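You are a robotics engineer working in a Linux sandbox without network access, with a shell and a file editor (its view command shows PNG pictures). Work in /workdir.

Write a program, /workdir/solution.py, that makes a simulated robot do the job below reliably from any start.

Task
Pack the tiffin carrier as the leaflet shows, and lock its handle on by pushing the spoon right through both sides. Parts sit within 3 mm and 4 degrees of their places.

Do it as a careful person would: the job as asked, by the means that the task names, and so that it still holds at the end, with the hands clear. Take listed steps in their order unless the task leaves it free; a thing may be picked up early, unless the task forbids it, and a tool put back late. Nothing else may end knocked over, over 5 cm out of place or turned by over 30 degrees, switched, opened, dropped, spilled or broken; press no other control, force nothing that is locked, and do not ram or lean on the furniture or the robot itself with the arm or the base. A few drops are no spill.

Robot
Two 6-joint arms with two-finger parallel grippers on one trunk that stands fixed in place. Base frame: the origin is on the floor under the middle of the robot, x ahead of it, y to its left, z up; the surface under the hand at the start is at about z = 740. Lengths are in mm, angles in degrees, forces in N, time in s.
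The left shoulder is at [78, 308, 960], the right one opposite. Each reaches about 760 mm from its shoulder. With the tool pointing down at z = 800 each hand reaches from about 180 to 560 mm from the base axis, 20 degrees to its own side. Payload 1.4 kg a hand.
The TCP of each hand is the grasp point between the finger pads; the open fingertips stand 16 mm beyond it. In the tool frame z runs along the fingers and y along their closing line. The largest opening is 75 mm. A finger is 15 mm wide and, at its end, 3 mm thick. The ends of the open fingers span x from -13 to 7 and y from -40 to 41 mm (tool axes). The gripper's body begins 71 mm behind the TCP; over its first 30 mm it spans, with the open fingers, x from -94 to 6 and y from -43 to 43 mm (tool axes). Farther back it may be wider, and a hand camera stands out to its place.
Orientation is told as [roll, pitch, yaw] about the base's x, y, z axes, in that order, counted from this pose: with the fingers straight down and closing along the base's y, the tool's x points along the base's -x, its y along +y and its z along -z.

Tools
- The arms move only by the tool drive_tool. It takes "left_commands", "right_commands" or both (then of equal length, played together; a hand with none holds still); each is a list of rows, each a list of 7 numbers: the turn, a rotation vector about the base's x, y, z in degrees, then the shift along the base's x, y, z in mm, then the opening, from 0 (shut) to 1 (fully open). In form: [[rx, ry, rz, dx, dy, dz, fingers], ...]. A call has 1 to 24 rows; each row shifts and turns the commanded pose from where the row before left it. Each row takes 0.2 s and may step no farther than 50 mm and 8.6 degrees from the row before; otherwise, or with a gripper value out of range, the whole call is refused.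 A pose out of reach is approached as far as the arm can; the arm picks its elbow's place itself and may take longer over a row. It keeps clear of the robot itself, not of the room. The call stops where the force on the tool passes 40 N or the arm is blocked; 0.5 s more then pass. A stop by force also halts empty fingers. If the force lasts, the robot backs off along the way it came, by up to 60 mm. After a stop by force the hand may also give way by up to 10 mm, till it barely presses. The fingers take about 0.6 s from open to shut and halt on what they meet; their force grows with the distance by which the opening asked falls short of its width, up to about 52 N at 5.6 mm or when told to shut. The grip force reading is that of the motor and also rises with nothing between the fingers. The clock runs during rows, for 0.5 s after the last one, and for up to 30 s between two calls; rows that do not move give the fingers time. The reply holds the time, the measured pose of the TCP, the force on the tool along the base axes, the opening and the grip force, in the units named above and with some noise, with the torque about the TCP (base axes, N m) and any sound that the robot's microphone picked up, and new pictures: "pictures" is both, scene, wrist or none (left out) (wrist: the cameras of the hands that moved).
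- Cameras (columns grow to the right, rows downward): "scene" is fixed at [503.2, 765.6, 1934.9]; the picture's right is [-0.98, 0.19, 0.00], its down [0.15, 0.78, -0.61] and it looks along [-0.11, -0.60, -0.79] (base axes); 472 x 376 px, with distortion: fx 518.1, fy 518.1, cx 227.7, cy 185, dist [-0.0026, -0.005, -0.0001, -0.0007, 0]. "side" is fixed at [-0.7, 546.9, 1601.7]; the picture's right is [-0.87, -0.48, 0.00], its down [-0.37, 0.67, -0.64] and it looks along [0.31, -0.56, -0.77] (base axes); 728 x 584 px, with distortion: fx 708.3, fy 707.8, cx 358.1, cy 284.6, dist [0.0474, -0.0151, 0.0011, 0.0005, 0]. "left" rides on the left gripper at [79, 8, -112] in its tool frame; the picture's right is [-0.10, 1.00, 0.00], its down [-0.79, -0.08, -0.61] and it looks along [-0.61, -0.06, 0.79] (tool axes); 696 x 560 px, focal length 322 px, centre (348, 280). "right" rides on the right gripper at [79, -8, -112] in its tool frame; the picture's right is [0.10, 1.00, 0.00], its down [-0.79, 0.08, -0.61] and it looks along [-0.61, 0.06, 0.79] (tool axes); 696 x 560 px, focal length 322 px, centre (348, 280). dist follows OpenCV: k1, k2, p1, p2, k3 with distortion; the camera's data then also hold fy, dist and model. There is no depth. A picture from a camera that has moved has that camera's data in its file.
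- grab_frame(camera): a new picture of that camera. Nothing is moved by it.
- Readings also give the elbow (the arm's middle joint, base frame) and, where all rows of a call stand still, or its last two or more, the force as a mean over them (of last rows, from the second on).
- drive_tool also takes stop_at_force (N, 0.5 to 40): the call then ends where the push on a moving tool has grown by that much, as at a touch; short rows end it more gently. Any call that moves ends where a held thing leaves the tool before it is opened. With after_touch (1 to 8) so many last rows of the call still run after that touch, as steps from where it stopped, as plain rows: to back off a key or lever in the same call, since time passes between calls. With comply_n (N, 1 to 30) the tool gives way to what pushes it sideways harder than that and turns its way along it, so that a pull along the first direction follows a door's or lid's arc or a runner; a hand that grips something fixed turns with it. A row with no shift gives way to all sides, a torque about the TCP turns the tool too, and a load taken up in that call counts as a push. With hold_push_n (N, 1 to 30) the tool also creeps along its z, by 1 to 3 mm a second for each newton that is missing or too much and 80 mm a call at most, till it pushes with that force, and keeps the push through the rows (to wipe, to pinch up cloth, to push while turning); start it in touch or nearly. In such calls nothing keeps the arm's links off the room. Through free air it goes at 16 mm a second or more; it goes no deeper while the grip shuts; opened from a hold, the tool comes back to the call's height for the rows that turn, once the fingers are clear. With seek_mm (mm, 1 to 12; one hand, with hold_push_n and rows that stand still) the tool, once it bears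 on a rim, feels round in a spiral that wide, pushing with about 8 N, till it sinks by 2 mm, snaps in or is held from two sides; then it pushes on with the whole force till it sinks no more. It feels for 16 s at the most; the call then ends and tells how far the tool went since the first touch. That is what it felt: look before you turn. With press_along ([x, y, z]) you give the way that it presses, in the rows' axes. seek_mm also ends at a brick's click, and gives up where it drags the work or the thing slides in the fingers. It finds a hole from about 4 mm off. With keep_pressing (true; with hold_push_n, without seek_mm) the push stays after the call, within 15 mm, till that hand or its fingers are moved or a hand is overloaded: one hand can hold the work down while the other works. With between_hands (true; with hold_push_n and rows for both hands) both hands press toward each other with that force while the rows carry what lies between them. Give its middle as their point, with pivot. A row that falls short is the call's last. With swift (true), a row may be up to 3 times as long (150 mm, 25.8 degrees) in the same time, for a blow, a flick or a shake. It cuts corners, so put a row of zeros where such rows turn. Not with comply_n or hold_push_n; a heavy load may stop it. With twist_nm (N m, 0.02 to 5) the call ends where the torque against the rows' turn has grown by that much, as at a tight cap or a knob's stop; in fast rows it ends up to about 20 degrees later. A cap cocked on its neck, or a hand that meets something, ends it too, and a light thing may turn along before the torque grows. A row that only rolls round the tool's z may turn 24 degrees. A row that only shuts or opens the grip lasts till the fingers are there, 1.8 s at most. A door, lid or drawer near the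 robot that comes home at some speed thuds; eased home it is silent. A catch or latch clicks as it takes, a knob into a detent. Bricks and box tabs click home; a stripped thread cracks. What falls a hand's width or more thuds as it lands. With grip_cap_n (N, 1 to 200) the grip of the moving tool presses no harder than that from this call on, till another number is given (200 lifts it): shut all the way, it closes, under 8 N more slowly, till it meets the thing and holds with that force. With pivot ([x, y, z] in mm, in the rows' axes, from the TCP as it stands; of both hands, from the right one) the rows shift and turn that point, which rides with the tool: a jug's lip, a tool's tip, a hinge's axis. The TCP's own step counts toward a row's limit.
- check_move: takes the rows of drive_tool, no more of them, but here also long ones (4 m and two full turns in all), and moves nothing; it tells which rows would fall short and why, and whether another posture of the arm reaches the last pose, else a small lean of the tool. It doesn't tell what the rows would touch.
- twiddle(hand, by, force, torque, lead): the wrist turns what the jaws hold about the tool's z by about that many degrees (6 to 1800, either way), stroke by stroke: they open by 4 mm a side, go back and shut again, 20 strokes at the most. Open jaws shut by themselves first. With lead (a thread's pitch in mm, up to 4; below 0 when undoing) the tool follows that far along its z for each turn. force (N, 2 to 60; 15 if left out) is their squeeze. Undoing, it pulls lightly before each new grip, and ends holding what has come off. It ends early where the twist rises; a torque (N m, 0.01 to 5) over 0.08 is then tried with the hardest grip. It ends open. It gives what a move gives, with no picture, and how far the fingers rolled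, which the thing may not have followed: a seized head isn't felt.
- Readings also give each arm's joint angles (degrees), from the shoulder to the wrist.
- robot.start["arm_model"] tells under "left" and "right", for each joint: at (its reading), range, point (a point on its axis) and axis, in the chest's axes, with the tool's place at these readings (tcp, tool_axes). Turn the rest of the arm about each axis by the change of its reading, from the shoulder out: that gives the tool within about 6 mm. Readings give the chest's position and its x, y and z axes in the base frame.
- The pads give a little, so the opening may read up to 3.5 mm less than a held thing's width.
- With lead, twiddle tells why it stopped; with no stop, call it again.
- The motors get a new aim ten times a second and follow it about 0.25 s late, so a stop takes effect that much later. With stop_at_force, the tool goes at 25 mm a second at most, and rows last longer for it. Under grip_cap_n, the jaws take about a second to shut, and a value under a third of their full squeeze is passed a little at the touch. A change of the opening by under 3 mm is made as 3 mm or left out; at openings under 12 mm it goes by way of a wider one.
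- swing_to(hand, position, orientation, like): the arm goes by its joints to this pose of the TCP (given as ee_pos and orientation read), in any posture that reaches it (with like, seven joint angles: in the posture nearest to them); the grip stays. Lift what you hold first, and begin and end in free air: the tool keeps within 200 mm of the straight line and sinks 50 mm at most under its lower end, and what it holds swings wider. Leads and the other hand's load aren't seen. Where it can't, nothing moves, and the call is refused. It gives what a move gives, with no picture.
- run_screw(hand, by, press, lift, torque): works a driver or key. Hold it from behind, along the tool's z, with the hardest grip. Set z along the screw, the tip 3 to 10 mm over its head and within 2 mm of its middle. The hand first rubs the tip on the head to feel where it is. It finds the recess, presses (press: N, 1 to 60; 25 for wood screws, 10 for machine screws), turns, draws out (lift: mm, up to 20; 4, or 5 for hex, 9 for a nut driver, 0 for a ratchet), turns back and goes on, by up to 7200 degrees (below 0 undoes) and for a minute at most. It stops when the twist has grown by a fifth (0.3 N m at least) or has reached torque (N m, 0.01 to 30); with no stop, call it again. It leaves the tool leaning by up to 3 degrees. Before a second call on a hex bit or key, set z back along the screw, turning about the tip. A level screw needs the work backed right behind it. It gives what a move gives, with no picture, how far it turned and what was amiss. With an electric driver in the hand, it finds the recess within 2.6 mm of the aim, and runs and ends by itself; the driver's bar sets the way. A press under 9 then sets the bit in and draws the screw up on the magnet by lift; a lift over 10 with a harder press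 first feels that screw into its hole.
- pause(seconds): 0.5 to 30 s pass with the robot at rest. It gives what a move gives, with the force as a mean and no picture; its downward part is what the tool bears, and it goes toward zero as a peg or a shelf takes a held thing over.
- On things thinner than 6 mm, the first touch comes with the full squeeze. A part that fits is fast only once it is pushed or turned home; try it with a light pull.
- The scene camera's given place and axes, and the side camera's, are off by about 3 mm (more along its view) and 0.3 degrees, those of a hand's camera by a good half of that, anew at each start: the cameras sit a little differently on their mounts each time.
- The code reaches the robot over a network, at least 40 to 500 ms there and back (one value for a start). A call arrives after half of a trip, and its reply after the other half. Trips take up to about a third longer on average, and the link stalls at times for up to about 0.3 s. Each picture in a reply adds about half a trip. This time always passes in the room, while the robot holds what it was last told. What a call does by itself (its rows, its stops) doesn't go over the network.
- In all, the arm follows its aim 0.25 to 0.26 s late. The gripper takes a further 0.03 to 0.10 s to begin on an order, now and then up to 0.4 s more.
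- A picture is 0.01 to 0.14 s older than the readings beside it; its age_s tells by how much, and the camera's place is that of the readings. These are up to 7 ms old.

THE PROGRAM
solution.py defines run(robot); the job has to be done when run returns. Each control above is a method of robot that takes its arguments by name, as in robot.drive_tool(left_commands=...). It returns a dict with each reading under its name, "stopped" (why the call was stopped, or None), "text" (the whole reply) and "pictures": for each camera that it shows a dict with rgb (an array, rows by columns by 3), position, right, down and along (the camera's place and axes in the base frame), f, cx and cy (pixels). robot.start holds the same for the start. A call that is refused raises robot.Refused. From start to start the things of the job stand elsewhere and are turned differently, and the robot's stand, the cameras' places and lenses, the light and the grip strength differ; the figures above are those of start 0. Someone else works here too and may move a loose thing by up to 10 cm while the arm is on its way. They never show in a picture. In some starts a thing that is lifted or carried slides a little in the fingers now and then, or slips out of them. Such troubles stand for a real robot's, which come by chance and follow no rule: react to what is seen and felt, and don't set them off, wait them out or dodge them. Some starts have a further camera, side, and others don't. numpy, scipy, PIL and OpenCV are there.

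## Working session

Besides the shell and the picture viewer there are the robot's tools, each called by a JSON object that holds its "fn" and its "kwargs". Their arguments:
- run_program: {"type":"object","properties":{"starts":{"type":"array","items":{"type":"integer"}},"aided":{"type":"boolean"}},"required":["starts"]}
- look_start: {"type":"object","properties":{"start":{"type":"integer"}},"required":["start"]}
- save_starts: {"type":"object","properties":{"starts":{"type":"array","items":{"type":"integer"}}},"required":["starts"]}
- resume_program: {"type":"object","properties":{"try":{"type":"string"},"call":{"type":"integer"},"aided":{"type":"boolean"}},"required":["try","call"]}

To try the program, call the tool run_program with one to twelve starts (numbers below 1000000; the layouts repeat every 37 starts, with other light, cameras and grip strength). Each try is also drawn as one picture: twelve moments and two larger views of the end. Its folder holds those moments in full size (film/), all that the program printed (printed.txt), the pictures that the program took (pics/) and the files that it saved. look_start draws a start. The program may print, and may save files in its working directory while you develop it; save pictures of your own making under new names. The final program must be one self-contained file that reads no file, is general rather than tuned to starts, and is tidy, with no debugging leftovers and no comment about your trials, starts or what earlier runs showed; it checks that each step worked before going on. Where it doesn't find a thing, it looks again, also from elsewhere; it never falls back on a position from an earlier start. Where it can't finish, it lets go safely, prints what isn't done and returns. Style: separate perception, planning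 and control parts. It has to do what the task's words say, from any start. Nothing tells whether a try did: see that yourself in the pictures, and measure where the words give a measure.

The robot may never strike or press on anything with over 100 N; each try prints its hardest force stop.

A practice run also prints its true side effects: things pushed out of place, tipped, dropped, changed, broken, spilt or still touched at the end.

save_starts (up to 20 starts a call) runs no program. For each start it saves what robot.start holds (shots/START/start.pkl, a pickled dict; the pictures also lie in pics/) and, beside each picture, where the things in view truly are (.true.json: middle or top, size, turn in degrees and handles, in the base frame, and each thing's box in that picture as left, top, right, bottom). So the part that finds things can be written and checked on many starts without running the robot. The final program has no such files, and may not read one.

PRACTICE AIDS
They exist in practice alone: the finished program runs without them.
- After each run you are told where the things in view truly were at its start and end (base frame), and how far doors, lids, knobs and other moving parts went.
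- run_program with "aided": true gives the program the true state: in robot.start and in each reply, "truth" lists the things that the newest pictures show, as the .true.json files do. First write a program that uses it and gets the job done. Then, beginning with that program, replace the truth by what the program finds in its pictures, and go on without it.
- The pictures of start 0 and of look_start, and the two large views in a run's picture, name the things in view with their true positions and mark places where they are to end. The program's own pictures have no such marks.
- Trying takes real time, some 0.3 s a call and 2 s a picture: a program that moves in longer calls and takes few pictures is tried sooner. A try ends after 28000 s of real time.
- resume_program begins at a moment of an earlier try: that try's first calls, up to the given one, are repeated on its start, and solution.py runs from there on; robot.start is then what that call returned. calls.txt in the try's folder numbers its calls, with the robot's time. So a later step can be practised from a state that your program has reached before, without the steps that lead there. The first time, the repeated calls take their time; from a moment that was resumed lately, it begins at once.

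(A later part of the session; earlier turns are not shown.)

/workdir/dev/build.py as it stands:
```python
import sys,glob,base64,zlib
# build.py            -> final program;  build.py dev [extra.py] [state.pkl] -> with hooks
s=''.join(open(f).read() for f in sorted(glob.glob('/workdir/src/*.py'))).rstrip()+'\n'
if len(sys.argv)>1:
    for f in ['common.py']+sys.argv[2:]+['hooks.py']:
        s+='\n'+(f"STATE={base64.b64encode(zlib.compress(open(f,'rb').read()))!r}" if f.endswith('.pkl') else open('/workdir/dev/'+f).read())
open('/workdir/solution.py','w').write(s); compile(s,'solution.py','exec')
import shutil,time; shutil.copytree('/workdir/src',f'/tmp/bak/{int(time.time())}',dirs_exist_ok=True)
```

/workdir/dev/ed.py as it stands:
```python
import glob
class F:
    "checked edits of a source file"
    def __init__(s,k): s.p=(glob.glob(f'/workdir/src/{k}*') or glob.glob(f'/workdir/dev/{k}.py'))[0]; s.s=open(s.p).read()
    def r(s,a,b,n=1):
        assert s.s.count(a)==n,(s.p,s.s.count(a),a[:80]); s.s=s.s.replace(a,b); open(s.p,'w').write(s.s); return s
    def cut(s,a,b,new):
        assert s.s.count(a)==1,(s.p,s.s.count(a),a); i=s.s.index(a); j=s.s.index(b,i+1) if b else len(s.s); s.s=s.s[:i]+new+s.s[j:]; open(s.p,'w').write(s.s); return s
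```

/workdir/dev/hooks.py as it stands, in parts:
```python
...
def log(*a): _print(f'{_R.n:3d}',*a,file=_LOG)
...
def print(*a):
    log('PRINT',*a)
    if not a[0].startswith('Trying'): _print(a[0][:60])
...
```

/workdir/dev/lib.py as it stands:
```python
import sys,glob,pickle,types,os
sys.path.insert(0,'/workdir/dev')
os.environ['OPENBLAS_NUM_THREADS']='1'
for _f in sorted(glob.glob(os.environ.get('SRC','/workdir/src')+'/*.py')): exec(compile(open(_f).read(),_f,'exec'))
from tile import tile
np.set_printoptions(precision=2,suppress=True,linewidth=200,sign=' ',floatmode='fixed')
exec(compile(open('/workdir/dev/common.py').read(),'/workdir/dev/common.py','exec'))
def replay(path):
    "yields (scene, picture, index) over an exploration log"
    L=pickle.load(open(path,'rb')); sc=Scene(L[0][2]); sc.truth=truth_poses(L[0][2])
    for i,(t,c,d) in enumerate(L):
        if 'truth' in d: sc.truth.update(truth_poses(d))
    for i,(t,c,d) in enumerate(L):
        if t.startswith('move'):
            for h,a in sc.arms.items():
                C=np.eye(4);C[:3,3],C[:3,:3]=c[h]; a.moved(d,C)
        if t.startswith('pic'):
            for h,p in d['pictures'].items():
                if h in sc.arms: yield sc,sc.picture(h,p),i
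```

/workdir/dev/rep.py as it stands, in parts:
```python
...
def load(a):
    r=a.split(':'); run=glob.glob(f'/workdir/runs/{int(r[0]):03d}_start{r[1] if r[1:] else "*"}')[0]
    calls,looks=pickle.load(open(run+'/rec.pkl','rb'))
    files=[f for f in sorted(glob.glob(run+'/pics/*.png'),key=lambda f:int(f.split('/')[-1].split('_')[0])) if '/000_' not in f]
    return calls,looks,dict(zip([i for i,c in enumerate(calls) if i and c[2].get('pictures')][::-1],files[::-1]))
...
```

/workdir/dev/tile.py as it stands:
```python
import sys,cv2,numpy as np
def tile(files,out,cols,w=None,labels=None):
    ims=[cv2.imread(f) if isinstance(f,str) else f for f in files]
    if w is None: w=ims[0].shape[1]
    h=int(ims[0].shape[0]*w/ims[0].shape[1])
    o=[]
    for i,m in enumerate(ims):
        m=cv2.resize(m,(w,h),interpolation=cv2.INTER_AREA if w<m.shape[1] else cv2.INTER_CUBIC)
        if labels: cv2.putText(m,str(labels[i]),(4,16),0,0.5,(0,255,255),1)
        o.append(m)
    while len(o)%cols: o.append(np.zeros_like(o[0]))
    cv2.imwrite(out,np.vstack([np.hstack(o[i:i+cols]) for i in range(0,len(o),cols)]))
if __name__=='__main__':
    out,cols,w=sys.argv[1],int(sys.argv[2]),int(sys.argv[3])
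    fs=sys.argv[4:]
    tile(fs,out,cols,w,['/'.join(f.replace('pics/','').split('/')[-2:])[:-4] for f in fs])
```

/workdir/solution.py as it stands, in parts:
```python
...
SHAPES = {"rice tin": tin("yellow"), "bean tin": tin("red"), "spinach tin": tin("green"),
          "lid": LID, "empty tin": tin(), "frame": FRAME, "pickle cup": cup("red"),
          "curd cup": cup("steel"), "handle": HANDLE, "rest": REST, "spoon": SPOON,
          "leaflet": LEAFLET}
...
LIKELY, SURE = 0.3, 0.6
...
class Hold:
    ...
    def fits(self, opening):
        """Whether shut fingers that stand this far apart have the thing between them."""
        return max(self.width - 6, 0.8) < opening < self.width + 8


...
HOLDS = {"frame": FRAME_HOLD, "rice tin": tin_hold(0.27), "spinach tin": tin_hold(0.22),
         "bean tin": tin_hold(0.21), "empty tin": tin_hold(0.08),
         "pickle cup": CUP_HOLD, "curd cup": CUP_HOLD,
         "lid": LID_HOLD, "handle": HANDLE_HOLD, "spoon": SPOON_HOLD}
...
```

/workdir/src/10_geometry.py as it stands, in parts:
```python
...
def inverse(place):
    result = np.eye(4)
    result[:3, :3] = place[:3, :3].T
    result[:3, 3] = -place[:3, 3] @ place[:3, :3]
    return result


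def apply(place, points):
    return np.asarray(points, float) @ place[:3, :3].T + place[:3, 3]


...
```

```bash
cd /workdir && W=200 dev/lg 25:106 14 70 | grep -v " ease " | sed -E 's/(bean|rice|spin|leaf|rest|lid)\?? [0-9]+( |$)//g; s/ z \[[-0-9 ]*\]//; s/ F \[[-0-9. ]*\]//' | cut -c1-150; cat dev/th.py | head -20
```

```text
 14 look r spoo 71
 14 spoon est [117.6 125.6 24.9] tilt 16.1 true [117 127 26] tilt 16 yaw 14.5/15 fr [393 -118] 90
 15 rattle [3 -52 44 -16 -14 5] [-0.1 0.7 2.4]
 16 rattle [-1 8 -71 -9 -7 26] [3.8 -0.4 2]
 17 rattle [-12 44 -119 40 -22 -7] [3.6 -0.8 1.4]
 18 rattle [-1 -4 -45 -28 -12 -20] [4 -0.1 2.1]
 19 rattle [6 -34 19 -10 3 8] [0.4 0.3 1.8]
 20 fingers r 0 -> 29.1 58.9
 21 slide r [536 -311 785] err [-2.7 -0.6 -3.1] [0.1 0.7 -0.1]
 22 look r spoo 75 
 22 spoon est [118.1 124.7 50] tilt 17.2 true [116 125 49] tilt 16 yaw 14/15 fr [393 -118] 90
 22 PLAN spoon right 22 direct yaw 0 tilt 15 way [150 0 0] cpu 0
 23 travel r [393 -366 947] err [-2.6 -0.5 -4.6] [-0 1.1 -0.2]
 24 look r fram 60 hand 41 spoo 67 
 24 spoon est [168.3 -3.3 185.7] tilt 1.2 true [168 -2 186] tilt 3 yaw 0.4/1 fr [393 -118] 90
 25 rattle [33 26 29 5 14 16] [-1.3 1.8 -2.6]
 26 rattle [4 11 12 2 13 -2] [-0.7 0 -1.1]
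 27 travel l [298 -82 1008] err [1.4 -1.8 0.4] [-0.3 0.1 0.5]
 28 look l fram 71 empt 69 hand 62 spoo 53 
 28 spoon est [168.1 -0.6 190.8] tilt 0.7 true [167 -1 191] tilt 2 yaw 0.3/0 fr [393 -118] 90
 29 look r fram 69 hand 53 spoo 48 
 29 spoon est [168.1 -1.9 191.3] tilt 0.5 true [167 -1 191] tilt 2 yaw 0.6/0 fr [393 -118] 90
 30 rattle [11 0 30 -21 2 12] [-0.4 0.6 -1.3]
 31 rattle [22 18 -23 5 23 46] [0.6 0.5 0.1]
 32 rattle [0 11 -10 3 11 -4] [0.3 -0.4 -0.1]
 33 look l fram 72 empt 72 hand 64 spoo 56 
 33 spoon est [157.4 0.3 194] tilt 0.5 true [157 -0 194] tilt 2 yaw 0.1/0 fr [393 -118] 90
 34 look r fram 70 hand 62 spoo 48 
 34 spoon est [157.9 -1 194.9] tilt 0.3 true [157 0 194] tilt 2 yaw 0/0 fr [393 -118] 90
 35 rattle [-8 -13 -4 18 1 -24] [-0.4 -0.4 0.9]
 36 rattle [26 -2 22 -6 12 34] [-0.8 1.3 -0.8]
 37 rattle [14 31 -25 -2 10 8] [1.2 0.3 -0.6]
 38 rattle [3 -32 16 -4 10 31] [-0.8 -0 1]
 39 look l fram 71 empt 66 hand 64 spoo 57 
 39 spoon est [157.1 -0.5 194.5] tilt 0.5 true [157 -0 194] tilt 1 yaw -0.2/0 fr [393 -118] 90
 40 look r fram 71 hand 65 spoo 47 
 40 spoon est [157.4 -1.2 194.9] tilt 0.3 true [157 -0 194] tilt 1 yaw -0.3/0 fr [393 -118] 90
 41 rattle [-4 2 15 -14 -4 12] [-0.2 -0.1 -0.8]
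 42 rattle [9 -17 20 -9 -14 26] [-0.6 1 0]
 43 rattle [-2 9 14 -20 -3 5] [0.2 -0 -1.1]
 44 rattle [4 6 21 -48 3 8] [1 0 -1.2]
 45 look l fram 66 empt 70 hand 63 spoo 57 
 45 spoon est [139.7 1.3 193.3] tilt 0.3 true [139 1 193] tilt 1 yaw -0.1/0 fr [393 -118] 90
 46 look r fram 71 hand 66 spoo 62 
 46 spoon est [137.5 0.8 182] tilt 6.5 true [139 1 193] tilt 1 yaw -0.5/0 fr [393 -118] 90
 47 rattle [-14 -2 73 -78 155 -13] [-0.6 -5.4 -3.5]
 48 look l fram 70 empt 67 hand 63 spoo 43 
 48 spoon est [127.8 -0 193.8] tilt 2.2 true [130 -1 195] tilt 1 yaw -0.1/0 fr [393 -118] 90
 49 look r fram 67 hand 57 spoo 58 
 49 spoon est [125.4 -1 192.8] tilt 1.1 true [130 -1 195] tilt 1 yaw 0.8/0 fr [393 -118] 90
 49 PRINT Trying again: the spoon sticks in the slot.
 50 slide r [389 -371 949] err [-0.6 -1 0.8] [0.1 -0.2 0]
 50 PLAN spoon right 16 direct yaw 0 tilt 19 way [150 0 0] cpu 0
 51 travel l [269 330 1001] err [-0.1 -1 2] [0.1 -0.2 0.1]
 52 travel l [297 -83 1008] err [-1.8 -2 1.4] [-0 0.3 0.2]
 53 look l fram 63 empt 76 hand 63 spoo 48 
 53 spoon est [167 -0.9 194.8] tilt 2.6 true [173 -2 197] tilt 1 yaw 0.4/1 fr [393 -118] 90
 54 look r fram 72 hand 49 spoo 50 
 54 spoon est [167.6 -2.2 195.8] tilt 2.7 true [173 -2 197] tilt 1 yaw 0.8/1 fr [393 -118] 90
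 55 rattle [-17 -14 7 -2 -8 8] [-0.5 -0.7 0.4]
 56 look l fram 66 empt 73 hand 65 spoo 44 
 56 spoon est [157.9 -0.3 194.4] tilt 0.2 true [164 -1 196] tilt 2 yaw -0.3/-1 fr [393 -118] 90
 57 look r fram 70 hand 48 spoo 52 
 57 spoon est [158.3 -1.6 194.7] tilt 0.1 true [164 -1 196] tilt 2 yaw -0.6/-1 fr [393 -118] 90
 58 rattle [12 -21 28 -8 11 8] [-0.9 0.5 -0.1]
 59 rattle [-8 -6 16 -2 -10 -12] [-0.6 -0 -0.4]
 60 rattle [6 -15 22 -2 -21 -6] [-0.6 1.1 -0.1]
 61 rattle [-7 -7 9 0 8 19] [-0.6 -0.6 -0]
 62 look l fram 64 empt 75 hand 64 spoo 41 
 62 spoon est [140.3 0.1 194.5] tilt 0.3 true [147 -1 196] tilt 2 yaw -0.3/0 fr [393 -118] 90
 63 look r fram 74 hand 56 spoo 51 
 63 spoon est [140.6 -1.4 194.7] tilt 0.2 true [147 -1 196] tilt 2 yaw -0.4/0 fr [393 -118] 90
 64 rattle [-10 13 -20 0 -4 -5] [1 -0.5 0.3]
 65 look l fram 59 empt 70 hand 63 spoo 37 
 65 spoon est [120.5 1.3 194.8] tilt 0.3 true [127 -0 196] tilt 3 yaw -0/0 fr [393 -118] 90
 66 look r fram 70 hand 51 spoo 52 
 66 spoon est [120.7 0.9 195.1] tilt 0.5 true [127 -0 196] tilt 3 yaw -0.1/0 fr [393 -118] 90
 67 rattle [-13 -6 11 -21 10 6] [0.4 -1 -0.2]
 68 look l fram 62 empt 65 hand 65 spoo 48 
 68 spoon est [104.9 -2.3 193.6] tilt 2.7 true [108 -1 195] tilt 3 yaw 1.2/0 fr [393 -118] 90
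 69 look r fram 63 hand 57 spoo 50 
 69 spoon est [105.4 -1 194] tilt 2 true [108 -1 195] tilt 3 yaw 0.1/0 fr [393 -118] 90
 69 PRINT Trying again: the spoon sticks in the slot.
 70 slide r [388 -369 953] err [-0.8 0.7 1] [0.2 -0.3 0]
"th.py RUNS: tip (frame axes) before and after each push at a slot"
from lib import *
for run in sorted(glob.glob('/workdir/runs/'+sys.argv[1]+'_start*')):
    if not os.path.exists(run+'/rec.pkl'): continue
    calls,looks=pickle.load(open(run+'/rec.pkl','rb')); T=[]
    for L in looks:
        if 'spoon' in L['things'] and 'frame' in L['things']:
            t=apply(inverse(L['things']['frame'])@L['things']['spoon'],(-91,0,5.2))
            if 175<t[2]<210 and abs(t[1])<15 and t[0]<70 and L['opening']<35: T.append((L['n'],t-[0,0,194.5]))
    o=[]
    for (n,a),(m,b) in zip(T,T[1:]):
        d=[c for c in calls[n+1:m] if c[0]=='drive_tool']
        if len(d)!=1: continue
        rows=np.array(list(d[0][1].values())[0]); s=np.linalg.norm(rows[:,3:6].sum(0))
        for w in (62,-52):
            if 0<a[0]-w<6.5 and s>13: o.append(f"{'AB'[w<0]}({a[1]:.0f},{a[2]:.1f}){'>' if b[0]<w-7 else 'X'}({b[0]-w:.0f},{b[1]:.0f},{b[2]:.0f})")
    if T: print(run.split('/')[-1][1:].replace('_start',':'),round(yaw_of(looks[-1]['things']['frame'])),*o)
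```

```bash
cd /workdir && cat > dev/big.py <<'E'
"big.py GLOB [mm]: looks whose estimate is far from the truth"
import sys,glob,re,numpy as np
lim=float(sys.argv[2]) if len(sys.argv)>2 else 4
for f in sorted(glob.glob('/workdir/runs/'+sys.argv[1]+'_start*/log.txt')):
    o=[];n=0
    for l in open(f):
        m=re.match(r'\s*(\d+) +([a-z ]+?) +est \[([^\]]*)\] tilt +(\S+) true \[([^\]]*)\] tilt +(\S+)',l)
        if not m: continue
        n+=1
        e,t=(np.array(m[k].replace(',',' ').split(),float) for k in (3,5))
        if np.linalg.norm(e-t)>lim+0.015*np.linalg.norm(t[:2]) or abs(float(m[4])-float(m[6]))>4: o.append(f"{m[1]}:{m[2][:4]}{np.round(e-t).astype(int).tolist()}t{float(m[4]):.0f}/{m[6]}".replace(' ',''))
    if o: print(f.split('/')[-2],n,len(o),*o[:9])
E
python3 dev/big.py "02[3-4]"
```

```text
024_start106 131 2 18:rice[31,-9,0]t0/0 371:hand[-1,4,-1]t1/0
024_start107 185 11 40:rice[-112,-84,0]t0/0 42:rice[-112,-84,0]t0/0 44:rice[-112,-84,0]t0/0 49:rice[-113,-84,0]t0/0 51:rice[10,-36,1]t1/1 165:bean[-1,-3,-13]t3/1 167:bean[-2,-4,-14]t1/2 171:bean[-2,-3,-13]t0/3 175:bean[-2,-3,-13]t0/3
024_start112 196 1 149:empt[28,92,0]t0/0
024_start113 203 1 191:empt[-29,73,0]t0/0
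024_start115 153 1 18:rice[22,-68,0]t0/0
024_start98 160 1 186:pick[78,55,0]t0/0
```

```bash
cd /workdir && dev/lq 24:107 156 187 | cut -c1-250; python3 dev/big.py "01[6-9]"; python3 dev/big.py "02[0-2]"; sed -n 112,232p src/40_vision.py
```

```text
156 fingers l 0 -> 3.9 57.1 157 slide l[1.3 -1 1.3]
158 look l fram 51 empt 50 hand 71 spoo 60  e [-354.8 -105.3 49.7] t0.6 true [-353.6 -104 50] t1
158 PLAN bean tin left 38 direct yaw 55 t58 way [0 -70 16] 159 travel l[-1.2 -0.7 1.4]
160 look l fram 64 pick 36 e [-1.4 -67.1 125.5] t0.3 true [-1.4 -65.4 125] t0 161 R [0.1 1.3 -1.8] 162 slide l[1.5 -0.1 2.9]
163 look l fram 69 empt 58 pick 37 e [-3.1 -28.7 127.9] t0 true [-3.3 -27.3 126] t0 164 slide l[-0.4 -0.7 1.6]
165 look l fram 71 empt 63 pick 36 e [-1.1 -3.3 110.7] t3.2 true [0 0 124] t1 166 slide l[-2.7 -0.5 -3.5]
167 look l fram 69 empt 57 pick 36 e [0.4 -2.6 111.5] t0.9 true [2.1 0.9 125] t2 168 R [3 0 1.1] 169 R [-0.8 -1.6 2] 170 R [1 0.7 -0.1]
171 look l fram 70 empt 57 pick 35 e [0.5 0.2 116.3] t0.2 true [2.6 3.1 129] t3 172 R [-0.4 1.8 0.9] 173 R [0.7 -0.5 0.7] 174 R [-0.2 -0.5 1]
175 look l fram 70 empt 58 pick 36 e [0.7 0.5 110.7] t0.2 true [3.2 3.8 124] t3 176 R [0.4 -0.4 -0.9]
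177 look l fram 69 empt 53 pick 37 e [0.8 -0.5 107.8] t0.2 true [2.6 3.1 121] t3 178 R [-1.1 -1.1 -0.2] 179 R [-0.2 0.1 -0.2]
180 look l fram 70 empt 53 pick 36 e [0.8 -0.7 109.1] t0.2 true [2.6 3.1 122] t3 181 fingers l 17 -> 16.8 0 182 slide l[-3.2 -2.5 0.4]
183 look l fram 61 empt 76 pick 36 184 fingers l 75 -> 75 0 185 travel l[-2.2 -3.1 0.6]
186 look l fram 65 empt 72 pick 58 spoo 93  e [1.9 -0.2 111.2] t8.2 true [1.9 2.3 110] t9
186 SITS False [3.4 2.5 3.4] bean t est [1.9 -0.2 111.2] t8.2 true [1.9 2.3 110] t9
186 PLAN bean tin right 20 direct yaw 205 t10 way [0 -70 16] 187 travel l[0.5 -0.7 1.6] 
016_start5 60 6 76:rice[-4,11,-1]t0/0 78:rice[-4,11,-1]t0/0 80:rice[-4,11,-1]t0/0 87:rice[-6,12,-2]t1/1 232:pick[-3,-1,6]t9/1 238:pick[-3,0,5]t0/8
017_start21 55 4 209:pick[2,-6,-1]t4/0 211:pick[2,-6,-1]t4/0 213:pick[2,-6,-1]t4/0 215:pick[2,-6,-1]t4/0
017_start4 65 1 259:pick[4,2,-2]t0/0
019_start4 171 38 85:bean[4,6,0]t0/0 87:bean[4,6,0]t0/0 89:bean[4,6,0]t0/0 96:bean[4,5,1]t1/0 237:curd[1,-3,4]t2/0 434:spoo[0,1,2]t0/6 437:spoo[4,1,2]t0/10 438:spoo[-1,8,1]t0/10 440:spoo[2,1,0]t0/11
019_start40 104 10 142:spin[-12,-3,-1]t0/18 154:spin[-10,-30,0]t0/0 156:spin[-10,-29,0]t0/0 160:spin[-10,-29,0]t0/0 166:spin[-10,-29,0]t1/1 168:spin[-6,-29,0]t1/1 225:empt[92,223,1]t0/0 227:empt[102,233,4]t0/0 232:empt[73,198,1]t0/0
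019_start43 146 1 221:pick[2,-3,3]t1/0
019_start44 51 6 120:empt[89,62,15]t0/0 153:empt[-11,-31,0]t0/0 155:empt[-4,-33,0]t0/0 161:empt[-4,-31,0]t0/0 165:empt[-3,-31,0]t1/0 167:empt[-7,2,1]t2/3
020_start45 109 6 331:lid[4,-1,0]t1/33 338:lid[4,-1,-1]t0/32 345:lid[4,0,0]t1/31 347:lid[4,0,-2]t0/31 349:lid[4,0,-1]t0/31 351:lid[0,0,-1]t23/31
020_start51 149 24 444:spoo[-2,-3,0]t0/5 445:spoo[-2,-2,0]t0/5 447:spoo[-3,-4,-1]t0/5 448:spoo[-2,-2,-1]t0/5 450:spoo[-2,-2,-2]t1/5 451:spoo[-1,-2,-2]t0/5 453:spoo[-3,-2,0]t0/5 454:spoo[-2,-2,0]t1/5 456:spoo[-2,-1,-1]t0/6
020_start52 169 5 45:rice[-60,34,0]t0/0 47:rice[-60,34,0]t0/0 49:rice[-60,34,0]t0/0 56:rice[-59,34,0]t1/1 58:rice[-59,35,0]t0/0
021_start102 119 1 450:hand[48,210,19]t0/103
021_start104 55 5 180:pick[-6,-1,26]t1/0 186:pick[-6,-1,26]t2/0 192:pick[-6,-1,26]t2/0 198:pick[-6,-1,26]t2/0 204:pick[-7,-1,26]t3/0
021_start97 172 17 329:hand[-5,-16,-1]t1/0 398:spoo[-5,0,-1]t0/5 399:spoo[-6,0,-2]t0/5 402:spoo[-6,0,-2]t0/4 404:spoo[-6,0,-2]t0/4 405:spoo[-6,0,-2]t0/4 407:spoo[-5,1,-1]t0/5 408:spoo[-6,0,-1]t1/5 411:spoo[-5,0,-1]t1/4
021_start98 131 5 126:bean[-43,33,0]t0/0 402:spoo[-5,13,-2]t0/0 420:spoo[-3,2,-3]t0/1 428:spoo[-4,-1,-2]t0/1 431:spoo[-3,2,-3]t0/1
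021_start99 189 17 394:hand[0,1,16]t1/1 403:hand[1,-2,16]t5/6 404:hand[1,0,16]t5/6 411:hand[2,0,16]t4/6 412:hand[1,0,16]t5/6 419:hand[1,-1,17]t4/5 420:hand[0,0,16]t4/5 423:hand[6,-2,18]t4/4 424:hand[4,0,18]t4/4
022_start104 130 1 286:hand[0,4,-1]t1/0
022_start106 166 10 40:rice[-60,-36,0]t0/0 42:rice[-60,-36,0]t0/0 44:rice[-60,-36,0]t0/0 51:rice[-59,-36,0]t1/1 53:rice[-2,-20,0]t0/0 216:pick[-2,0,-7]t2/2 219:pick[-3,0,-7]t1/3 222:pick[-3,0,-8]t0/4 227:pick[-3,0,-8]t0/3
022_start108 92 1 113:bean[28,58,0]t0/0
022_start98 214 1 391:spoo[-3,10,-2]t0/1
        crests = middle - (inside + outside) / 2 - 0.2 * abs(inside - outside)
        return np.where(ridges[:, None] > 0, 1.5 * np.maximum(crests, 0), steps)


class OutlineMatch:
    """The outline of a thing, laid on the edges of a picture near where it is expected."""

    STEP = 0.25
    # The strength at which an edge is half trusted, from dull to crisp surroundings.
    EDGES = (0.025, 0.05)

    def __init__(self, picture, thing, samples, random):
        self.picture, self.thing, self.points = picture, thing, samples[:, :3]
        place, jacobian = thing.seen_from(picture.camera)
        pixels, self.normals = picture.outline_pixels(place, samples)
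        self.scales = picture.focal / apply(place, self.points)[:, 2]
        values, vectors = np.linalg.eigh(jacobian @ thing.belief.covariance @ jacobian.T)
        modes = (picture.pixel_slopes(place, self.points, self.normals)
                 @ (vectors * np.sqrt(np.maximum(values, 0))))
        self.doubt = np.linalg.norm(modes, axis=1).max()
        reach = min(3 * self.doubt + 3, 45)
        offsets = np.arange(-reach, reach, self.STEP)
        strengths = picture.edge_strengths(pixels, self.normals, offsets,
                                           samples[:, 6] * self.scales)
        self.edge = np.clip(0.4 * np.median(strengths.max(axis=1)), *self.EDGES)
        shifts = self.search(modes, offsets, strengths, random)
        found, self.trust = self.nearest_edges(shifts, offsets, strengths)
        self.targets = pixels + found[:, None] * self.normals
        # Glints shift the edges, so an outline's size and form tell little of its distance and tilt.
        middle = self.points.mean(axis=0)
        size = np.linalg.norm(self.points.std(axis=0))
        ray = np.r_[0, 0, 0, middle - inverse(place)[:3, 3]] / size
        twists = np.c_[ray, adjoint(pose(middle)) * np.repeat([0.5 / size, 0.15], 3)]
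        self.common_noise = twists @ twists.T

    def search(self, modes, offsets, strengths, random):
        """The shifts of the samples under the likeliest motion, found from coarse to fine."""
        merits = (strengths ** 2 / (strengths ** 2 + 2 * self.edge ** 2)).astype(np.float32)
        merits *= strengths >= cv2.dilate(strengths, np.ones((1, 7)))
        rows = np.arange(len(modes))
        mean, scatter = np.zeros(6), 1.3 * np.eye(6)
        for blur in np.geomspace(max(self.doubt / 3, 0.8), 0.6, 4 + int(min(self.doubt, 6))):
            smooth = cv2.GaussianBlur(merits, (0, 1), blur / self.STEP) * 2.5 * blur / self.STEP
            tries = mean + random.standard_normal((500, 6)) @ scatter
            columns = np.rint((tries @ modes.T - offsets[0]) / self.STEP).astype(int)
            scores = (np.minimum(smooth, 1)[rows, columns.clip(0, len(offsets) - 1)].mean(axis=1)
                      - 0.006 * (tries ** 2).sum(axis=1))
            best = tries[np.argsort(scores)[-25:]]
            mean = best[-12:].mean(axis=0)
            scatter = np.linalg.cholesky(1.3 * np.cov(best.T) + 1e-6 * np.eye(6)).T
        return modes @ mean

    def nearest_edges(self, shifts, offsets, strengths):
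        peaks = strengths * (strengths >= cv2.dilate(strengths, np.ones((1, 7))))
        trust = peaks ** 2 / (peaks ** 2 + self.edge ** 2)
        nearness = np.exp(-0.5 * ((offsets - shifts[:, None]) / 1.3) ** 2)
        columns = (trust * nearness).argmax(axis=1)
        return offsets[columns], trust[np.arange(len(columns)), columns]

    def measure(self):
        place, jacobian = self.thing.seen_from(self.picture.camera)
        misses = ((self.targets - self.picture.project(apply(place, self.points))) * self.normals).sum(1)
        noise = np.hypot(0.4, 0.25 * self.scales)
        # Neighbouring samples share their errors, so many count for little more than a few.
        weights = self.trust / (noise ** 2 + misses ** 2) / (1 + self.trust.sum() / 40)
        return misses, weights, self.picture.pixel_slopes(place, self.points, self.normals), jacobian

    def support(self):
        """The share of the outline that lies on edges, apart from the noise that all of it shares."""
        misses, weights, slopes, _ = self.measure()
        pull = self.common_noise @ slopes.T * weights
        misses -= slopes @ np.linalg.solve(np.eye(6) + pull @ slopes, pull @ misses)
        return np.mean(self.trust * np.exp(-0.5 * (misses / np.hypot(0.6, 0.4 * self.scales)) ** 2))


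def colour_map(pictures, colour, height):
    """Over the table's grid, the share of the pictures that show a colour at that height."""
    plane, hits, views = TABLE_GRID + UP * height, 0.1, 0.3
    for picture in pictures:
        seen = picture.values(picture.free * (1 + picture.colours[colour]), plane)
        hits, views = hits + (seen == 2), views + (seen > 0)
    return (hits / views).astype(np.float32)


def likely_places(pictures, lie, rise, allowed, count):
    """The poses at which the colours of a thing match best, if it lies like this, that much higher."""
    patches, yaws = lie.patches, range(0, lie.turns or 1, 4)
    middle = apply(lie.place, patches[0][1][:, :3]).mean(axis=0)
    lie = shifted(lie.place, (-middle[0], -middle[1], rise))
    scores = np.tile(allowed.astype(np.float32), (len(yaws), 1, 1))
    _, rows, columns = scores.shape
    for colour, points in patches:
        points = apply(lie, points[:, :3])
        heights = np.rint(points[:, 2])
        hits = {height: np.pad(colour_map(pictures, colour, height), 80) for height in set(heights)}
        for score, yaw in zip(scores, yaws):
            steps = np.rint(apply(yawed(yaw), points) / GRID_STEP).astype(int) + 80
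            score *= sum(hits[height][i:i + rows, j:j + columns]
                         for (i, j, _), height in zip(steps, heights)) / len(steps)
    scores = gaussian_filter(scores, 0.8, mode=("wrap", "nearest", "nearest"), truncate=2)
    places, best = [], scores.max()
    while len(places) < count and scores.max() > max(0.3 ** len(patches), best / 2):
        turn, i, j = np.unravel_index(scores.argmax(), scores.shape)
        places.append(pose(TABLE_GRID[i, j], UP * yaws[turn]) @ lie)
        scores[:, max(i - 13, 0):i + 14, max(j - 13, 0):j + 14] = 0
    return places


class Scene:
    """What is known of the arms, the table and the things, and how pictures add to it."""

    def __init__(self, start):
        self.belief, self.random = Belief(), np.random.default_rng(0)
        self.arms = {side: Arm(self.belief, side, start) for side in ("left", "right")}
        self.things = {name: Thing(self.belief, name) for name in SHAPES}
        # Of the frame's two like ends, the one towards the right shoulder counts as +x.
        self.things["frame"].local = yawed(-120)
        self.viewpoints = itertools.cycle(
            [Body(self.belief, np.eye(4), np.zeros(6)) for _ in range(KEPT_PICTURES)])
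        self.table = np.array([TABLE_GRID[0, 0, :2], TABLE_GRID[-1, -1, :2]])
```

```bash
cd /workdir && dev/lg 24:107 156 187 look; cat dev/rp.py; cat dev/lib.py; cat dev/hooks.py
```

```text
158 look l bean 41 fram 51 rice 64 spin 51 empt 50 hand 71 rest 46 spoo 60 leaf 72
160 look l bean 45 fram 64 spin 56 pick 36
163 look l bean 42 fram 69 spin 50 empt 58 pick 37
165 look l bean 60 fram 71 empt 63 pick 36
167 look l bean 58 fram 69 spin 46 empt 57 pick 36
171 look l bean 55 fram 70 spin 70 empt 57 pick 35
175 look l bean 52 fram 70 spin 70 empt 58 pick 36
177 look l bean 54 fram 69 empt 53 pick 37
180 look l bean 56 fram 70 empt 53 pick 36
183 look l fram 61 bean 73 empt 76 pick 36
186 look l fram 65 spin 60 bean 69 empt 72 pick 58 rest 73 spoo 93 leaf 61
"rp.py RUN:start...: replays the recorded perception with the present source; prints the errors near the stack"
from lib import *
from multiprocessing import Pool
import base64,zlib
def events(r,stop=9999,begin=0):
    r=r.split(':'); run=f"/workdir/runs/{int(r[0]):03d}_start{r[1]}"
    calls,looks=pickle.load(open(run+'/rec.pkl','rb')); EV,ST=pickle.load(open(run+'/ev.pkl','rb')); sc=Scene(calls[0][2]); pics={}; raw={l['n']:l['raw'] for l in looks}
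    if ST: restore(sc,pickle.loads(zlib.decompress(base64.b64decode(ST))))
    if begin: restore(sc,pickle.load(open(run+f'/state{begin}.pkl','rb'))); EV=[e for e in EV if e[0]>begin]
    files=[f for f in sorted(glob.glob(run+'/pics/*.png'),key=lambda f:int(f.split('/')[-1].split('_')[0])) if '/000_' not in f]
    files=dict(zip([i for i,c in enumerate(calls) if i and c[2].get('pictures')][::-1],files[::-1]))
    def un(a):
        if isinstance(a,list): return [un(x) for x in a]
        if isinstance(a,tuple) and isinstance(a[0],str): return {'@t':sc.things,'@a':sc.arms,'@p':pics}[a[0]][a[1]]
        return a
    for n,o,name,a,k in EV:
        if n>stop: return
        o=un(o) or sc; res=None
        if name=='read': o.command,o.load,o.load_at=a; o.read(calls[n][2])
        elif name=='picture':
            pics[n]=sc.picture(a[0],{**calls[n][2]['pictures'][a[0]],'rgb':cv2.imread(files[n])[...,::-1].copy()}); pics.pop(sorted(pics)[0]) if len(pics)>9 else 0
        else: res=getattr(o,name)(*un(a),**k)
        yield n,name,un(a),res,sc,raw.get(n)
def err(sc,raw,t):
    a,f,fr=raw.get(t.name),raw.get('frame'),sc.things['frame'].place
    y=yaw_of(fr)+(f['yaw']-yaw_of(fr)+90)%180-90; tr=apply(yawed(-y),np.array(a['centre'])-f['centre']+[0,0,106])
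    return apply(inverse(fr)@t.place,(0,0,a['size'][2]/2))-tr,tr
def one(r):
    E=collections.defaultdict(list)
    for n,name,a,res,sc,raw in events(r):
        if name!='observe': continue
        ts=[t for t in sc.things.values() if t.holder] or [sc.things[k] for k in packing_targets(sc.things) if sc.things[k].parent][-1:]
        for t in ts:
            if t.name!='frame' and res[t.name]:
                e,tr=err(sc,raw,t)
                if np.hypot(*tr[:2])<(200 if t.name=='spoon' else 40) and math.dist(a[0].camera.place[:3,3],t.place[:3,3])<260: E[t.name[:4]+('^' if t.holder else '_')].append([*e,res[t.name]])
    A={k:np.mean(v,0) for k,v in E.items()}
    return f"{r} rms {np.sqrt(np.mean([v[:3]**2 for v in A.values()],0))} "+' '.join(f"{k}{v[0]:.1f},{v[1]:.1f},{v[2]:.1f}/{v[3]*100:.0f}" for k,v in A.items() if not os.environ.get('Q'))
if __name__=='__main__':
    for o in Pool(2).imap(one,sys.argv[1:]): print(o,flush=True)
import sys,glob,pickle,types,os
sys.path.insert(0,'/workdir/dev')
os.environ['OPENBLAS_NUM_THREADS']='1'
for _f in sorted(glob.glob(os.environ.get('SRC','/workdir/src')+'/*.py')): exec(compile(open(_f).read(),_f,'exec'))
from tile import tile
np.set_printoptions(precision=2,suppress=True,linewidth=200,sign=' ',floatmode='fixed')
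exec(compile(open('/workdir/dev/common.py').read(),'/workdir/dev/common.py','exec'))
def replay(path):
    "yields (scene, picture, index) over an exploration log"
    L=pickle.load(open(path,'rb')); sc=Scene(L[0][2]); sc.truth=truth_poses(L[0][2])
    for i,(t,c,d) in enumerate(L):
        if 'truth' in d: sc.truth.update(truth_poses(d))
    for i,(t,c,d) in enumerate(L):
        if t.startswith('move'):
            for h,a in sc.arms.items():
                C=np.eye(4);C[:3,3],C[:3,:3]=c[h]; a.moved(d,C)
        if t.startswith('pic'):
            for h,p in d['pictures'].items():
                if h in sc.arms: yield sc,sc.picture(h,p),i

# ---- development only ----
import pickle, time, traceback, os
_LOG=open('log.txt','w',buffering=1)
np.set_printoptions(precision=1,suppress=True,linewidth=250,sign=' ',floatmode='fixed')
_print=print
def log(*a): _print(f'{_R.n:3d}',*a,file=_LOG)
def six(E): return np.r_[E[:3,3],turn_of(E)]
class _Rec:
    def __init__(s,r):
        s.r=r; s.start=r.start; s.Refused=r.Refused; s.n=0; s.truth={}; s.raw={}; s.last=dict(r.start); s.calls=[('start',{},r.start)]; s.note(r.start); s.looks=[]
    def note(s,d):
        s.truth.update(truth_poses(d)); s.raw.update({NAMES.get(t['name'],t['name']):t for t in d.get('truth',[])}); s.last.update(d)
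    def __getattr__(s,k):
        def f(**kw):
            d=getattr(s.r,k)(**kw); s.n+=1; s.note(d); s.calls.append((k,kw,{a:({c:{x:y for x,y in p.items() if x!='rgb'} for c,p in b.items()} if a=='pictures' else b) for a,b in d.items()}))
            t=d['text'].split('time:')[0].strip()
            if k!='grab_frame' and (t or d['stopped']): log('TEXT',t[:300],d['stopped'])
            for a in d:
                if 'sound' in a or 'hear' in a: log('SOUND',d[a])
            return d
        return f
_observe=Scene.observe
def _obs(self,pic,*a,**k):
    m=_observe(self,pic,*a,**k)
    log('look',pic.arm.side[0],*[f'{k[:4]}{"?"*self.things[k].missing} {v*100:.0f}' for k,v in m.items() if v is not None])
    _R.looks.append(dict(n=_R.n,side=pic.arm.side,cam=pic.camera.place,tool=pic.arm.place,opening=pic.arm.opening,merits=m,things={n:t.place for n,t in self.things.items() if t.found},raw=dict(_R.raw)))
    return m
Scene.observe=_obs
def _wrap(name):
    f=getattr(Hand,name)
    def g(self,goal,*a,**k):
        t0=time.process_time(); f(self,goal,*a,**k); T=self.arm.place
        log(name,self.side[0],goal[:3,3].round(),'err',T[:3,3]-goal[:3,3],turn_of(T@inverse(goal)),'F',_R.last[self.side+'_contact_force'],*([f'cpu {time.process_time()-t0:.1f}'] if time.process_time()-t0>1 else []))
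    setattr(Hand,name,g)
for _n in ('slide','travel','ease'): _wrap(_n)
_sf=Hand.set_fingers
def _f(self,o,**k): _sf(self,o,**k); log('fingers',self.side[0],o,'->',self.arm.opening,_R.last[self.side+'_grasp_force'])
Hand.set_fingers=_f
def tr(n): t=_R.raw.get(n); return t and (n,t['centre'],t['yaw'],t['tilt'],t['foot_top_z'])
_plan=plan_carry
def plan_carry(sc,t,tg):
    t0=time.process_time(); p=_plan(sc,t,tg); z=p.grip[:3,2]
    log('PLAN',t.name,p.side,f'{p.cost:.0f}','direct' if p.target is tg else f'via {np.round(p.target.offset[:2])}','yaw',p.yaw,'tilt',round(np.arccos(-z[2])/DEG),'way',np.array(p.way[0]),f'cpu {time.process_time()-t0:.1f}'); return p
def rel(sc,t):
    "estimated and true pose of a thing's middle in the frame's axes"
    a,f,fr=_R.raw.get(t.name),_R.raw.get('frame'),sc.things['frame'].place
    c=apply(inverse(fr)@t.place,(0,0,a['size'][2]/2 if a else 0)); s=f'{t.name[:6]} est {c} tilt {tilt_of(t.place):.1f}'
    if not(a and f): return s
    y=yaw_of(fr)+(f['yaw']-yaw_of(fr)+90)%180-90
    return s+f" true {apply(yawed(-y),np.array(a['centre'])-f['centre']+[0,0,106])} tilt {a['tilt']} z {np.array(a['foot_top_z'])-740}"+(f" yaw {(yaw_of(t.place)-yaw_of(fr)+90)%180-90:.1f}/{(a['yaw']-f['yaw']+90)%180-90}" if t.shape.symmetry else '')+f" fr {f['centre'][:2]} {f['yaw']}"+(f" FRAME TILT {f['tilt']}" if f['tilt'] else '')
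_look=Hand.look
def _lk(self,*w,**k):
    try: return _look(self,*w,**k)
    finally:
        for t in [t for t in self.scene.things.values() if isinstance(t.parent,Arm)] or w[:1]: log('   ',rel(self.scene,t))
Hand.look=_lk
_sits=Job.sits
def _si(self,t,tol):
    if t.parent is not self.frame: return False
    ok=_sits(self,t,tol); log('SITS',ok,(inverse(self.targets[t.name].place())@t.place)[:3,3],rel(self.scene,t)); return ok
Job.sits=_si
_rattle=Hand.rattle
def _ra(self,goal,*a,**k):
    e=_rattle(self,goal,*a,**k); log('rattle',(e*100).round().astype(int),self.arm.place[:3,3]-goal[:3,3]); return e
Hand.rattle=_ra
_ps=plan_stand
def plan_stand(sc):
    t0=time.process_time(); m=_ps(sc); f=sc.things['frame'].place
    log('STAND',f[:2,3].round(),round(yaw_of(f)),stand_costs(sc,f[None]),m and (m[0].name,np.round(m[1].offset[:2]),round(m[1].yaws[0])),f'cpu {time.process_time()-t0:.1f}'); return m
def print(*a):
    log('PRINT',*a)
    if not a[0].startswith('Trying'): _print(a[0][:60])
_pack=Job.pack
def _pk(self,t):
    _pack(self,t); log('DONE',t.name,'t',_R.last['time'])
    for h in self.hands.values(): h.robot=None
    dump(self,f'state{_R.n}.pkl')
    for h in self.hands.values(): h.robot=_R
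Job.pack=_pk
_poses=Route.poses
def _rt(self):
    try: return _poses(self)
    except Trouble: log('NOROUTE',self.space.arm.side,self.ends.ravel(),'room',self.room,'gaps',self.end_gaps); raise
Route.poses=_rt
_search=Scene.search
def _se(self,pics,t,*a,**k):
    e=_search(self,pics,t,*a,**k)
    if _R.n>14: log('search',t.name,len(pics),f'{e:.2f}',t.place[:3,3].round(),round(yaw_of(t.place)),tr(t.name) if _R.n>15 else '')
    return e
Scene.search=_se
_EV=[]; _DEPTH=[0]
def _tok(a):
    if isinstance(a,Thing): return ('@t',a.name)
    if isinstance(a,Arm): return ('@a',a.side)
    if isinstance(a,Picture): return ('@p',getattr(a,'n',0))
    if isinstance(a,list): return [_tok(x) for x in a]
    return a
def _event(cls,name):
    f=getattr(cls,name)
    def g(self,*a,**k):
        if not _DEPTH[0] and _R.n:
            _EV.append((_R.n,_tok(self) if cls is not Scene else None,name,[self.command,self.load,self.load_at] if name=='read' else [a[0]] if name=='picture' else _tok(list(a)),k))
        _DEPTH[0]+=1
        try: r=f(self,*a,**k)
        finally: _DEPTH[0]-=1
        if name=='picture': r.n=_R.n
        return r
    setattr(cls,name,g)
for _c,_ns in ((Scene,'picture take_bearings calibrate observe search keep measure_table gripped settled dropped track follow fit'),(Arm,'read'),(Body,'attach doubt turn restart'),(Thing,'lose')):
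    for _n in _ns.split(): _event(_c,_n)
_run=run
def run(robot):
    global _R
    _R=_Rec(robot); t0=time.time()
    try: _run(_R)
    except BaseException: log(traceback.format_exc()); _print(traceback.format_exc().strip().split('\n')[-1][:200])
    finally:
        log('END sim',_R.last['time'],'real',round(time.time()-t0),'cpu',round(time.process_time()))
        pickle.dump((_R.calls,_R.looks),open('rec.pkl','wb')); pickle.dump((_EV,globals().get('STATE')),open('ev.pkl','wb'))
```

```bash
cd /workdir && cat > /tmp/e.py <<'E'
import sys; sys.path.insert(0,'/workdir/dev')
from ed import *
f=F('40')
f.r('''                if if_moved > max(merit, LIKELY) + 1.3 / math.sqrt(count + 1):
''','''                if if_moved > max(merit, LIKELY) + 1.3 / math.sqrt(count + 1) and not thing.floats:
''')
F('30').r('''        return self.parent.side if isinstance(self.parent, Arm) else self.parent and self.parent.holder
''','''        if isinstance(self.parent, Arm):
            return self.parent.side
        return self.parent and self.parent.holder

    @property
    def floats(self):
        """Whether it counts as held though no part of it reaches in between the fingertips."""
        if not isinstance(self.parent, Arm):
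            return False
        x, y, z = apply(self.local, self.shape.outline[:, :3]).T
        return not np.any((abs(x) < 25) & (abs(abs(y) - self.parent.opening / 2) < 3.5) & (z < 17))
''')
E
python3 /tmp/e.py && python3 dev/build.py && awk 'length>100{n++} END{print n}' solution.py && sed -n 1,100p src/10_geometry.py; (python3 -m pyflakes solution.py; python3 -m pycodestyle --max-line-length=100 solution.py | head; python3 -m black --version) 2>&1 | head
cat > /tmp/a.py <<'E'
import sys; sys.path.insert(0,'/workdir/dev')
from lib import *
for run in sorted(glob.glob('/workdir/runs/02[1245]_start*')):
    if not os.path.exists(run+'/rec.pkl'): continue
    calls,looks=pickle.load(open(run+'/rec.pkl','rb')); o=collections.defaultdict(list)
    for L in looks:
        for n,p in L['things'].items():
            if n in HOLDS and HOLDS[n].fits(L['opening']) and calls[L['n']-1][2].get(L['side']+'_grasp_force',0)>20:
                x,y,z=apply(inverse(L['tool'])@p,SHAPES[n].outline[:,:3]).T
                k=(abs(x)<25)&(abs(abs(y)-L['opening']/2)<3.5)
                if k.any() and z[k].min()<30: o[n].append(z[k].min())
    print(run[-9:],*[f"{n[:4]}{min(v):.0f}..{max(v):.0f}" for n,v in o.items()])
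E
python3 /tmp/a.py | cut -c1-150 | awk '/\.\.(1[3-9]|2[0-9])/'
```

```text
50
"""Packs the tiffin carrier and locks its handle on with the spoon.

Perception fits outline models of the parts to the hand cameras' pictures; one
Kalman filter holds the places of the parts and the errors of both arms.
Planning searches for grasps and paths that are in reach and clear of the room.
Control drives the soft arms along them and checks each step by sight.

Lengths are in mm and angles in degrees. Poses are 4 x 4 matrices. A twist is
a small turn and shift [rx, ry, rz, dx, dy, dz], with the turn in radians.
"""
import collections
import contextlib
import functools
import itertools
import math

import cv2
import numpy as np
from scipy.linalg import block_diag
from scipy.ndimage import gaussian_filter
from scipy.spatial import ConvexHull, cKDTree
from scipy.spatial.transform import Rotation

# =============================================================================
# Geometry
# =============================================================================

DEG = np.pi / 180
UP = np.array([0.0, 0.0, 1.0])
FINGERS_DOWN = np.diag([-1.0, 1.0, -1.0, 1.0])


def pose(shift=(0, 0, 0), turn=(0, 0, 0)):
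    """The pose with this origin and this rotation vector."""
    result = np.eye(4)
    result[:3, :3] = cv2.Rodrigues(np.asarray(turn, float) * DEG)[0]
    result[:3, 3] = shift
    return result


def yawed(angle):
    return pose(turn=(0, 0, angle))


def shifted(place, shift):
    """The pose moved along the base axes."""
    result = place.copy()
    result[..., :3, 3] += shift
    return result


def inverse(place):
    result = np.eye(4)
    result[:3, :3] = place[:3, :3].T
    result[:3, 3] = -place[:3, 3] @ place[:3, :3]
    return result


def apply(place, points):
    return np.asarray(points, float) @ place[:3, :3].T + place[:3, 3]


def turn_of(matrix):
    return Rotation.from_matrix(matrix[:3, :3]).as_rotvec() / DEG


def yaw_of(place):
    return np.arctan2(place[1, 0], place[0, 0]) / DEG


def tilt_of(place):
    return np.arccos(np.clip(place[2, 2], -1, 1)) / DEG


def unit(vectors):
    return vectors / (np.linalg.norm(vectors, axis=-1, keepdims=True) + 1e-12)


def twisted(twist):
    return pose(twist[3:], twist[:3] / DEG)


def adjoint(place):
    """Takes a twist in the pose's own axes to the same twist in its parent's."""
    result = np.zeros((6, 6))
    result[:3, :3] = result[3:, 3:] = place[:3, :3]
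    x, y, z = place[:3, 3]
    result[3:, :3] = np.array([[0, -z, y], [z, 0, -x], [-y, x, 0]]) @ place[:3, :3]
    return result


def spread(tilt, yaw, level, height):
    """Standard deviations of a twist."""
    return np.array([tilt * DEG, tilt * DEG, yaw * DEG, level, level, height])


def between(start, end, step, turn_step=5.0):
    """Evenly spaced poses on the straight way from start to end, without start."""
    shift = end[:3, 3] - start[:3, 3]
    turn = turn_of(end[:3, :3] @ start[:3, :3].T)
python3.13: No module named pyflakes
python3.13: No module named pycodestyle
python3.13: No module named black
_start107 fram-11..21 rice-2..-1 spin-2..-1 bean-14..-2 empt-5..-3 pick-14..3 curd1..1 lid4..4 hand-35..-35 spoo-2..-2
```

```bash
cd /workdir && awk 'length>100{print FILENAME":"FNR":"$0}' src/*.py | sed 's#src/\(..\)_[a-z]*.py#\1#'
```

```text
30:38:            gain = shared @ np.linalg.inv(np.eye(6) + information @ (jacobian @ shared + common_noise))
40:21:MISHAPS = [(0.75, 0, 0), (0.6, 8, 0), (0.55, 16, 0)] + [(0.3, 0, turn) for turn in (-18, 18, -36, 36)]
40:65:        red, green, blue = cv2.split(np.log(cv2.GaussianBlur(self.rgb, (0, 0), 1.0) + np.float32(8)))
40:140:        # Glints shift the edges, so an outline's size and form tell little of its distance and tilt.
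40:173:        misses = ((self.targets - self.picture.project(apply(place, self.points))) * self.normals).sum(1)
40:177:        return misses, weights, self.picture.pixel_slopes(place, self.points, self.normals), jacobian
40:180:        """The share of the outline that lies on edges, apart from the noise that all of it shares."""
40:197:    """The poses at which the colours of a thing match best, if it lies like this, that much higher."""
40:242:        """A thing, by default the frame, and all that has been packed into it, from the bottom up."""
40:267:        """Notes that a thing has left the fingers; till it is found, it counts as standing below."""
40:298:        shown[shown] = self.unhidden(picture.camera.place[:3, 3], points[shown], owner, picture.screens)
40:318:                                for outline, part in zip(outlines, parts)]), inverse(parts[0].place))
40:334:                self.belief.covariance += (before - self.belief.covariance) * min(2.5 / match.doubt, 1) ** 2
40:343:        return picture.values(picture.colours[colour], points[shown]).mean() if shown.mean() > 0.3 else None
40:363:            thing.local = pose(UP * 8 - sink * tool[2, :3], (0, swing, 0)) @ pose(UP * -8) @ thing.local
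40:414:        """Over the table's grid, how likely a thing is to be there, and to stand there on its own."""
40:436:                        for rise in (12, 35) for place in likely_places(pictures, lie, rise, anywhere, 2)
40:451:                picture.shows(points).mean() ** 2 / math.dist(picture.camera.place[:3, 3], points[0])))
40:479:        """Tracks all things in a wide view; if few of them match, the arm's errors are found anew."""
40:497:            evidence = sum(self.search([picture], thing) for thing in things[first:] + things[:first])
50:47:                          np.minimum(self.walls[0] - points[..., 0], points[..., 1] - self.walls[1]))
50:52:            near = np.maximum(corners.min(axis=0) - high, low - corners.max(axis=0)).max(axis=1) < gaps
50:55:                gaps[near] = np.minimum(gaps[near], (distances.reshape(-1, len(radii)) - radii).min(axis=1))
50:195:                 for side in (-1, 1) for tilt in (-20, -10, 0, 10, 20, 30, 40, 46, 52, 58)], 3, mass)
50:198:CUP_HOLD = Hold([(((tilt - 12) / 16) ** 2, grasp((0, 0, 15), 0, tilt)) for tilt in range(-12, 49, 6)],
50:200:LID_HOLD = Hold([(((tilt - 12) / 14) ** 2, grasp((0, 0, 14), 0, tilt)) for tilt in range(-18, 46, 9)],
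50:208:    [((tilt / 14) ** 2, pose(HANDLE_BAR, (-90, 0, 0)) @ grasp(UP * (abs(tilt) / 12 - 3.2), end, tilt))
50:248:        offset, entry = apply(inverse(self.place()), thing.place[:3, 3]), np.array(self.ways[-1][-1])
50:305:        costs = costs.reshape(len(hold.spins), -1) + np.add.outer(hold.spin_penalties, hold.penalties)
50:320:                cost = costs[turn, index] + way[0][2] / 20 + math.dist(entry, self.thing.place[:2, 3]) / 40
50:323:                    best = cheapest([best, Plan(cost, self.side, spins[index], grip, target, yaw, way)])
50:328:        return self.space.cost(np.array(tools), self.hold.width).max() + (30 / gap if gap > 6 else np.inf)
50:335:    choices = np.array(list(itertools.product(range(-120, 121, 12), range(-10, 65, 12), (170, 210, 250, 300))))
50:336:    tools = np.array([grasp(middle, heading, tilt) @ pose((0.36 * distance - 79, 0, 128 - 0.93 * distance))
50:362:        return [Target((*place[:2, 3], REST_HEIGHT), [[UP * 40]], [yaw_of(place)]) for place in places]
50:364:    gaps = free_gaps(scene, spots, [thing]) - np.linalg.norm(thing.shape.points[:, :2], axis=1).max()
50:376:    return cheapest(Carry(scene, side, thing).from_place(thing.place, target) for side in scene.arms)
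50:389:                onward = cheapest(Carry(scene, side, thing).from_place(spot.place(yaw=yaws[0]), target)
50:419:    for other in sorted(others, key=lambda other: math.dist(other.place[:3, 3], thing.place[:3, 3]))[:5]:
50:448:    places = np.array([pose((*spot, TABLE_TOP), UP * yaw) for spot in spots for yaw in range(-140, -90, 8)])
50:450:                   if math.dist(thing.place[:2, 3], place[:2, 3]) < ROOM_ROUND_FRAME] for place in places]
60:27:        return self.bias + self.COMPLIANCE * (torques(joints, arm.load, arm.load_at) - torques(joints))
60:43:            for joints in np.linspace(before, command, 2 + int(abs(command - before).max() / 8))[1:]:
60:130:                                self.USUAL_BIAS - self.BIAS_RANGE, self.USUAL_BIAS + self.BIAS_RANGE)
60:151:        """Takes a picture; unless hidden, these things have to show where they are thought to be."""
60:167:        self.travel(plan_view(self.scene, space, thing, outline, direction, angle), self.FULL_OPENING)
65:190:        """Goes in by small, rising steps, since a tip that meets the wall dips as the wrist gives."""
70:7:LOOKOUTS = {"right": [((250, -290, 984), 0, 3), ((403, -290, 984), -5, 12), ((332, -127, 984), 55, 15)],
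70:60:        hand = min(self.hands.values(), key=lambda hand: math.dist(hand.arm.place[:3, 3], thing.place[:3, 3]))
70:76:            return math.dist(self.frame.place[:2, 3], thing.place[:2, 3]) < min(tolerance + 0.6, 2.6)
```

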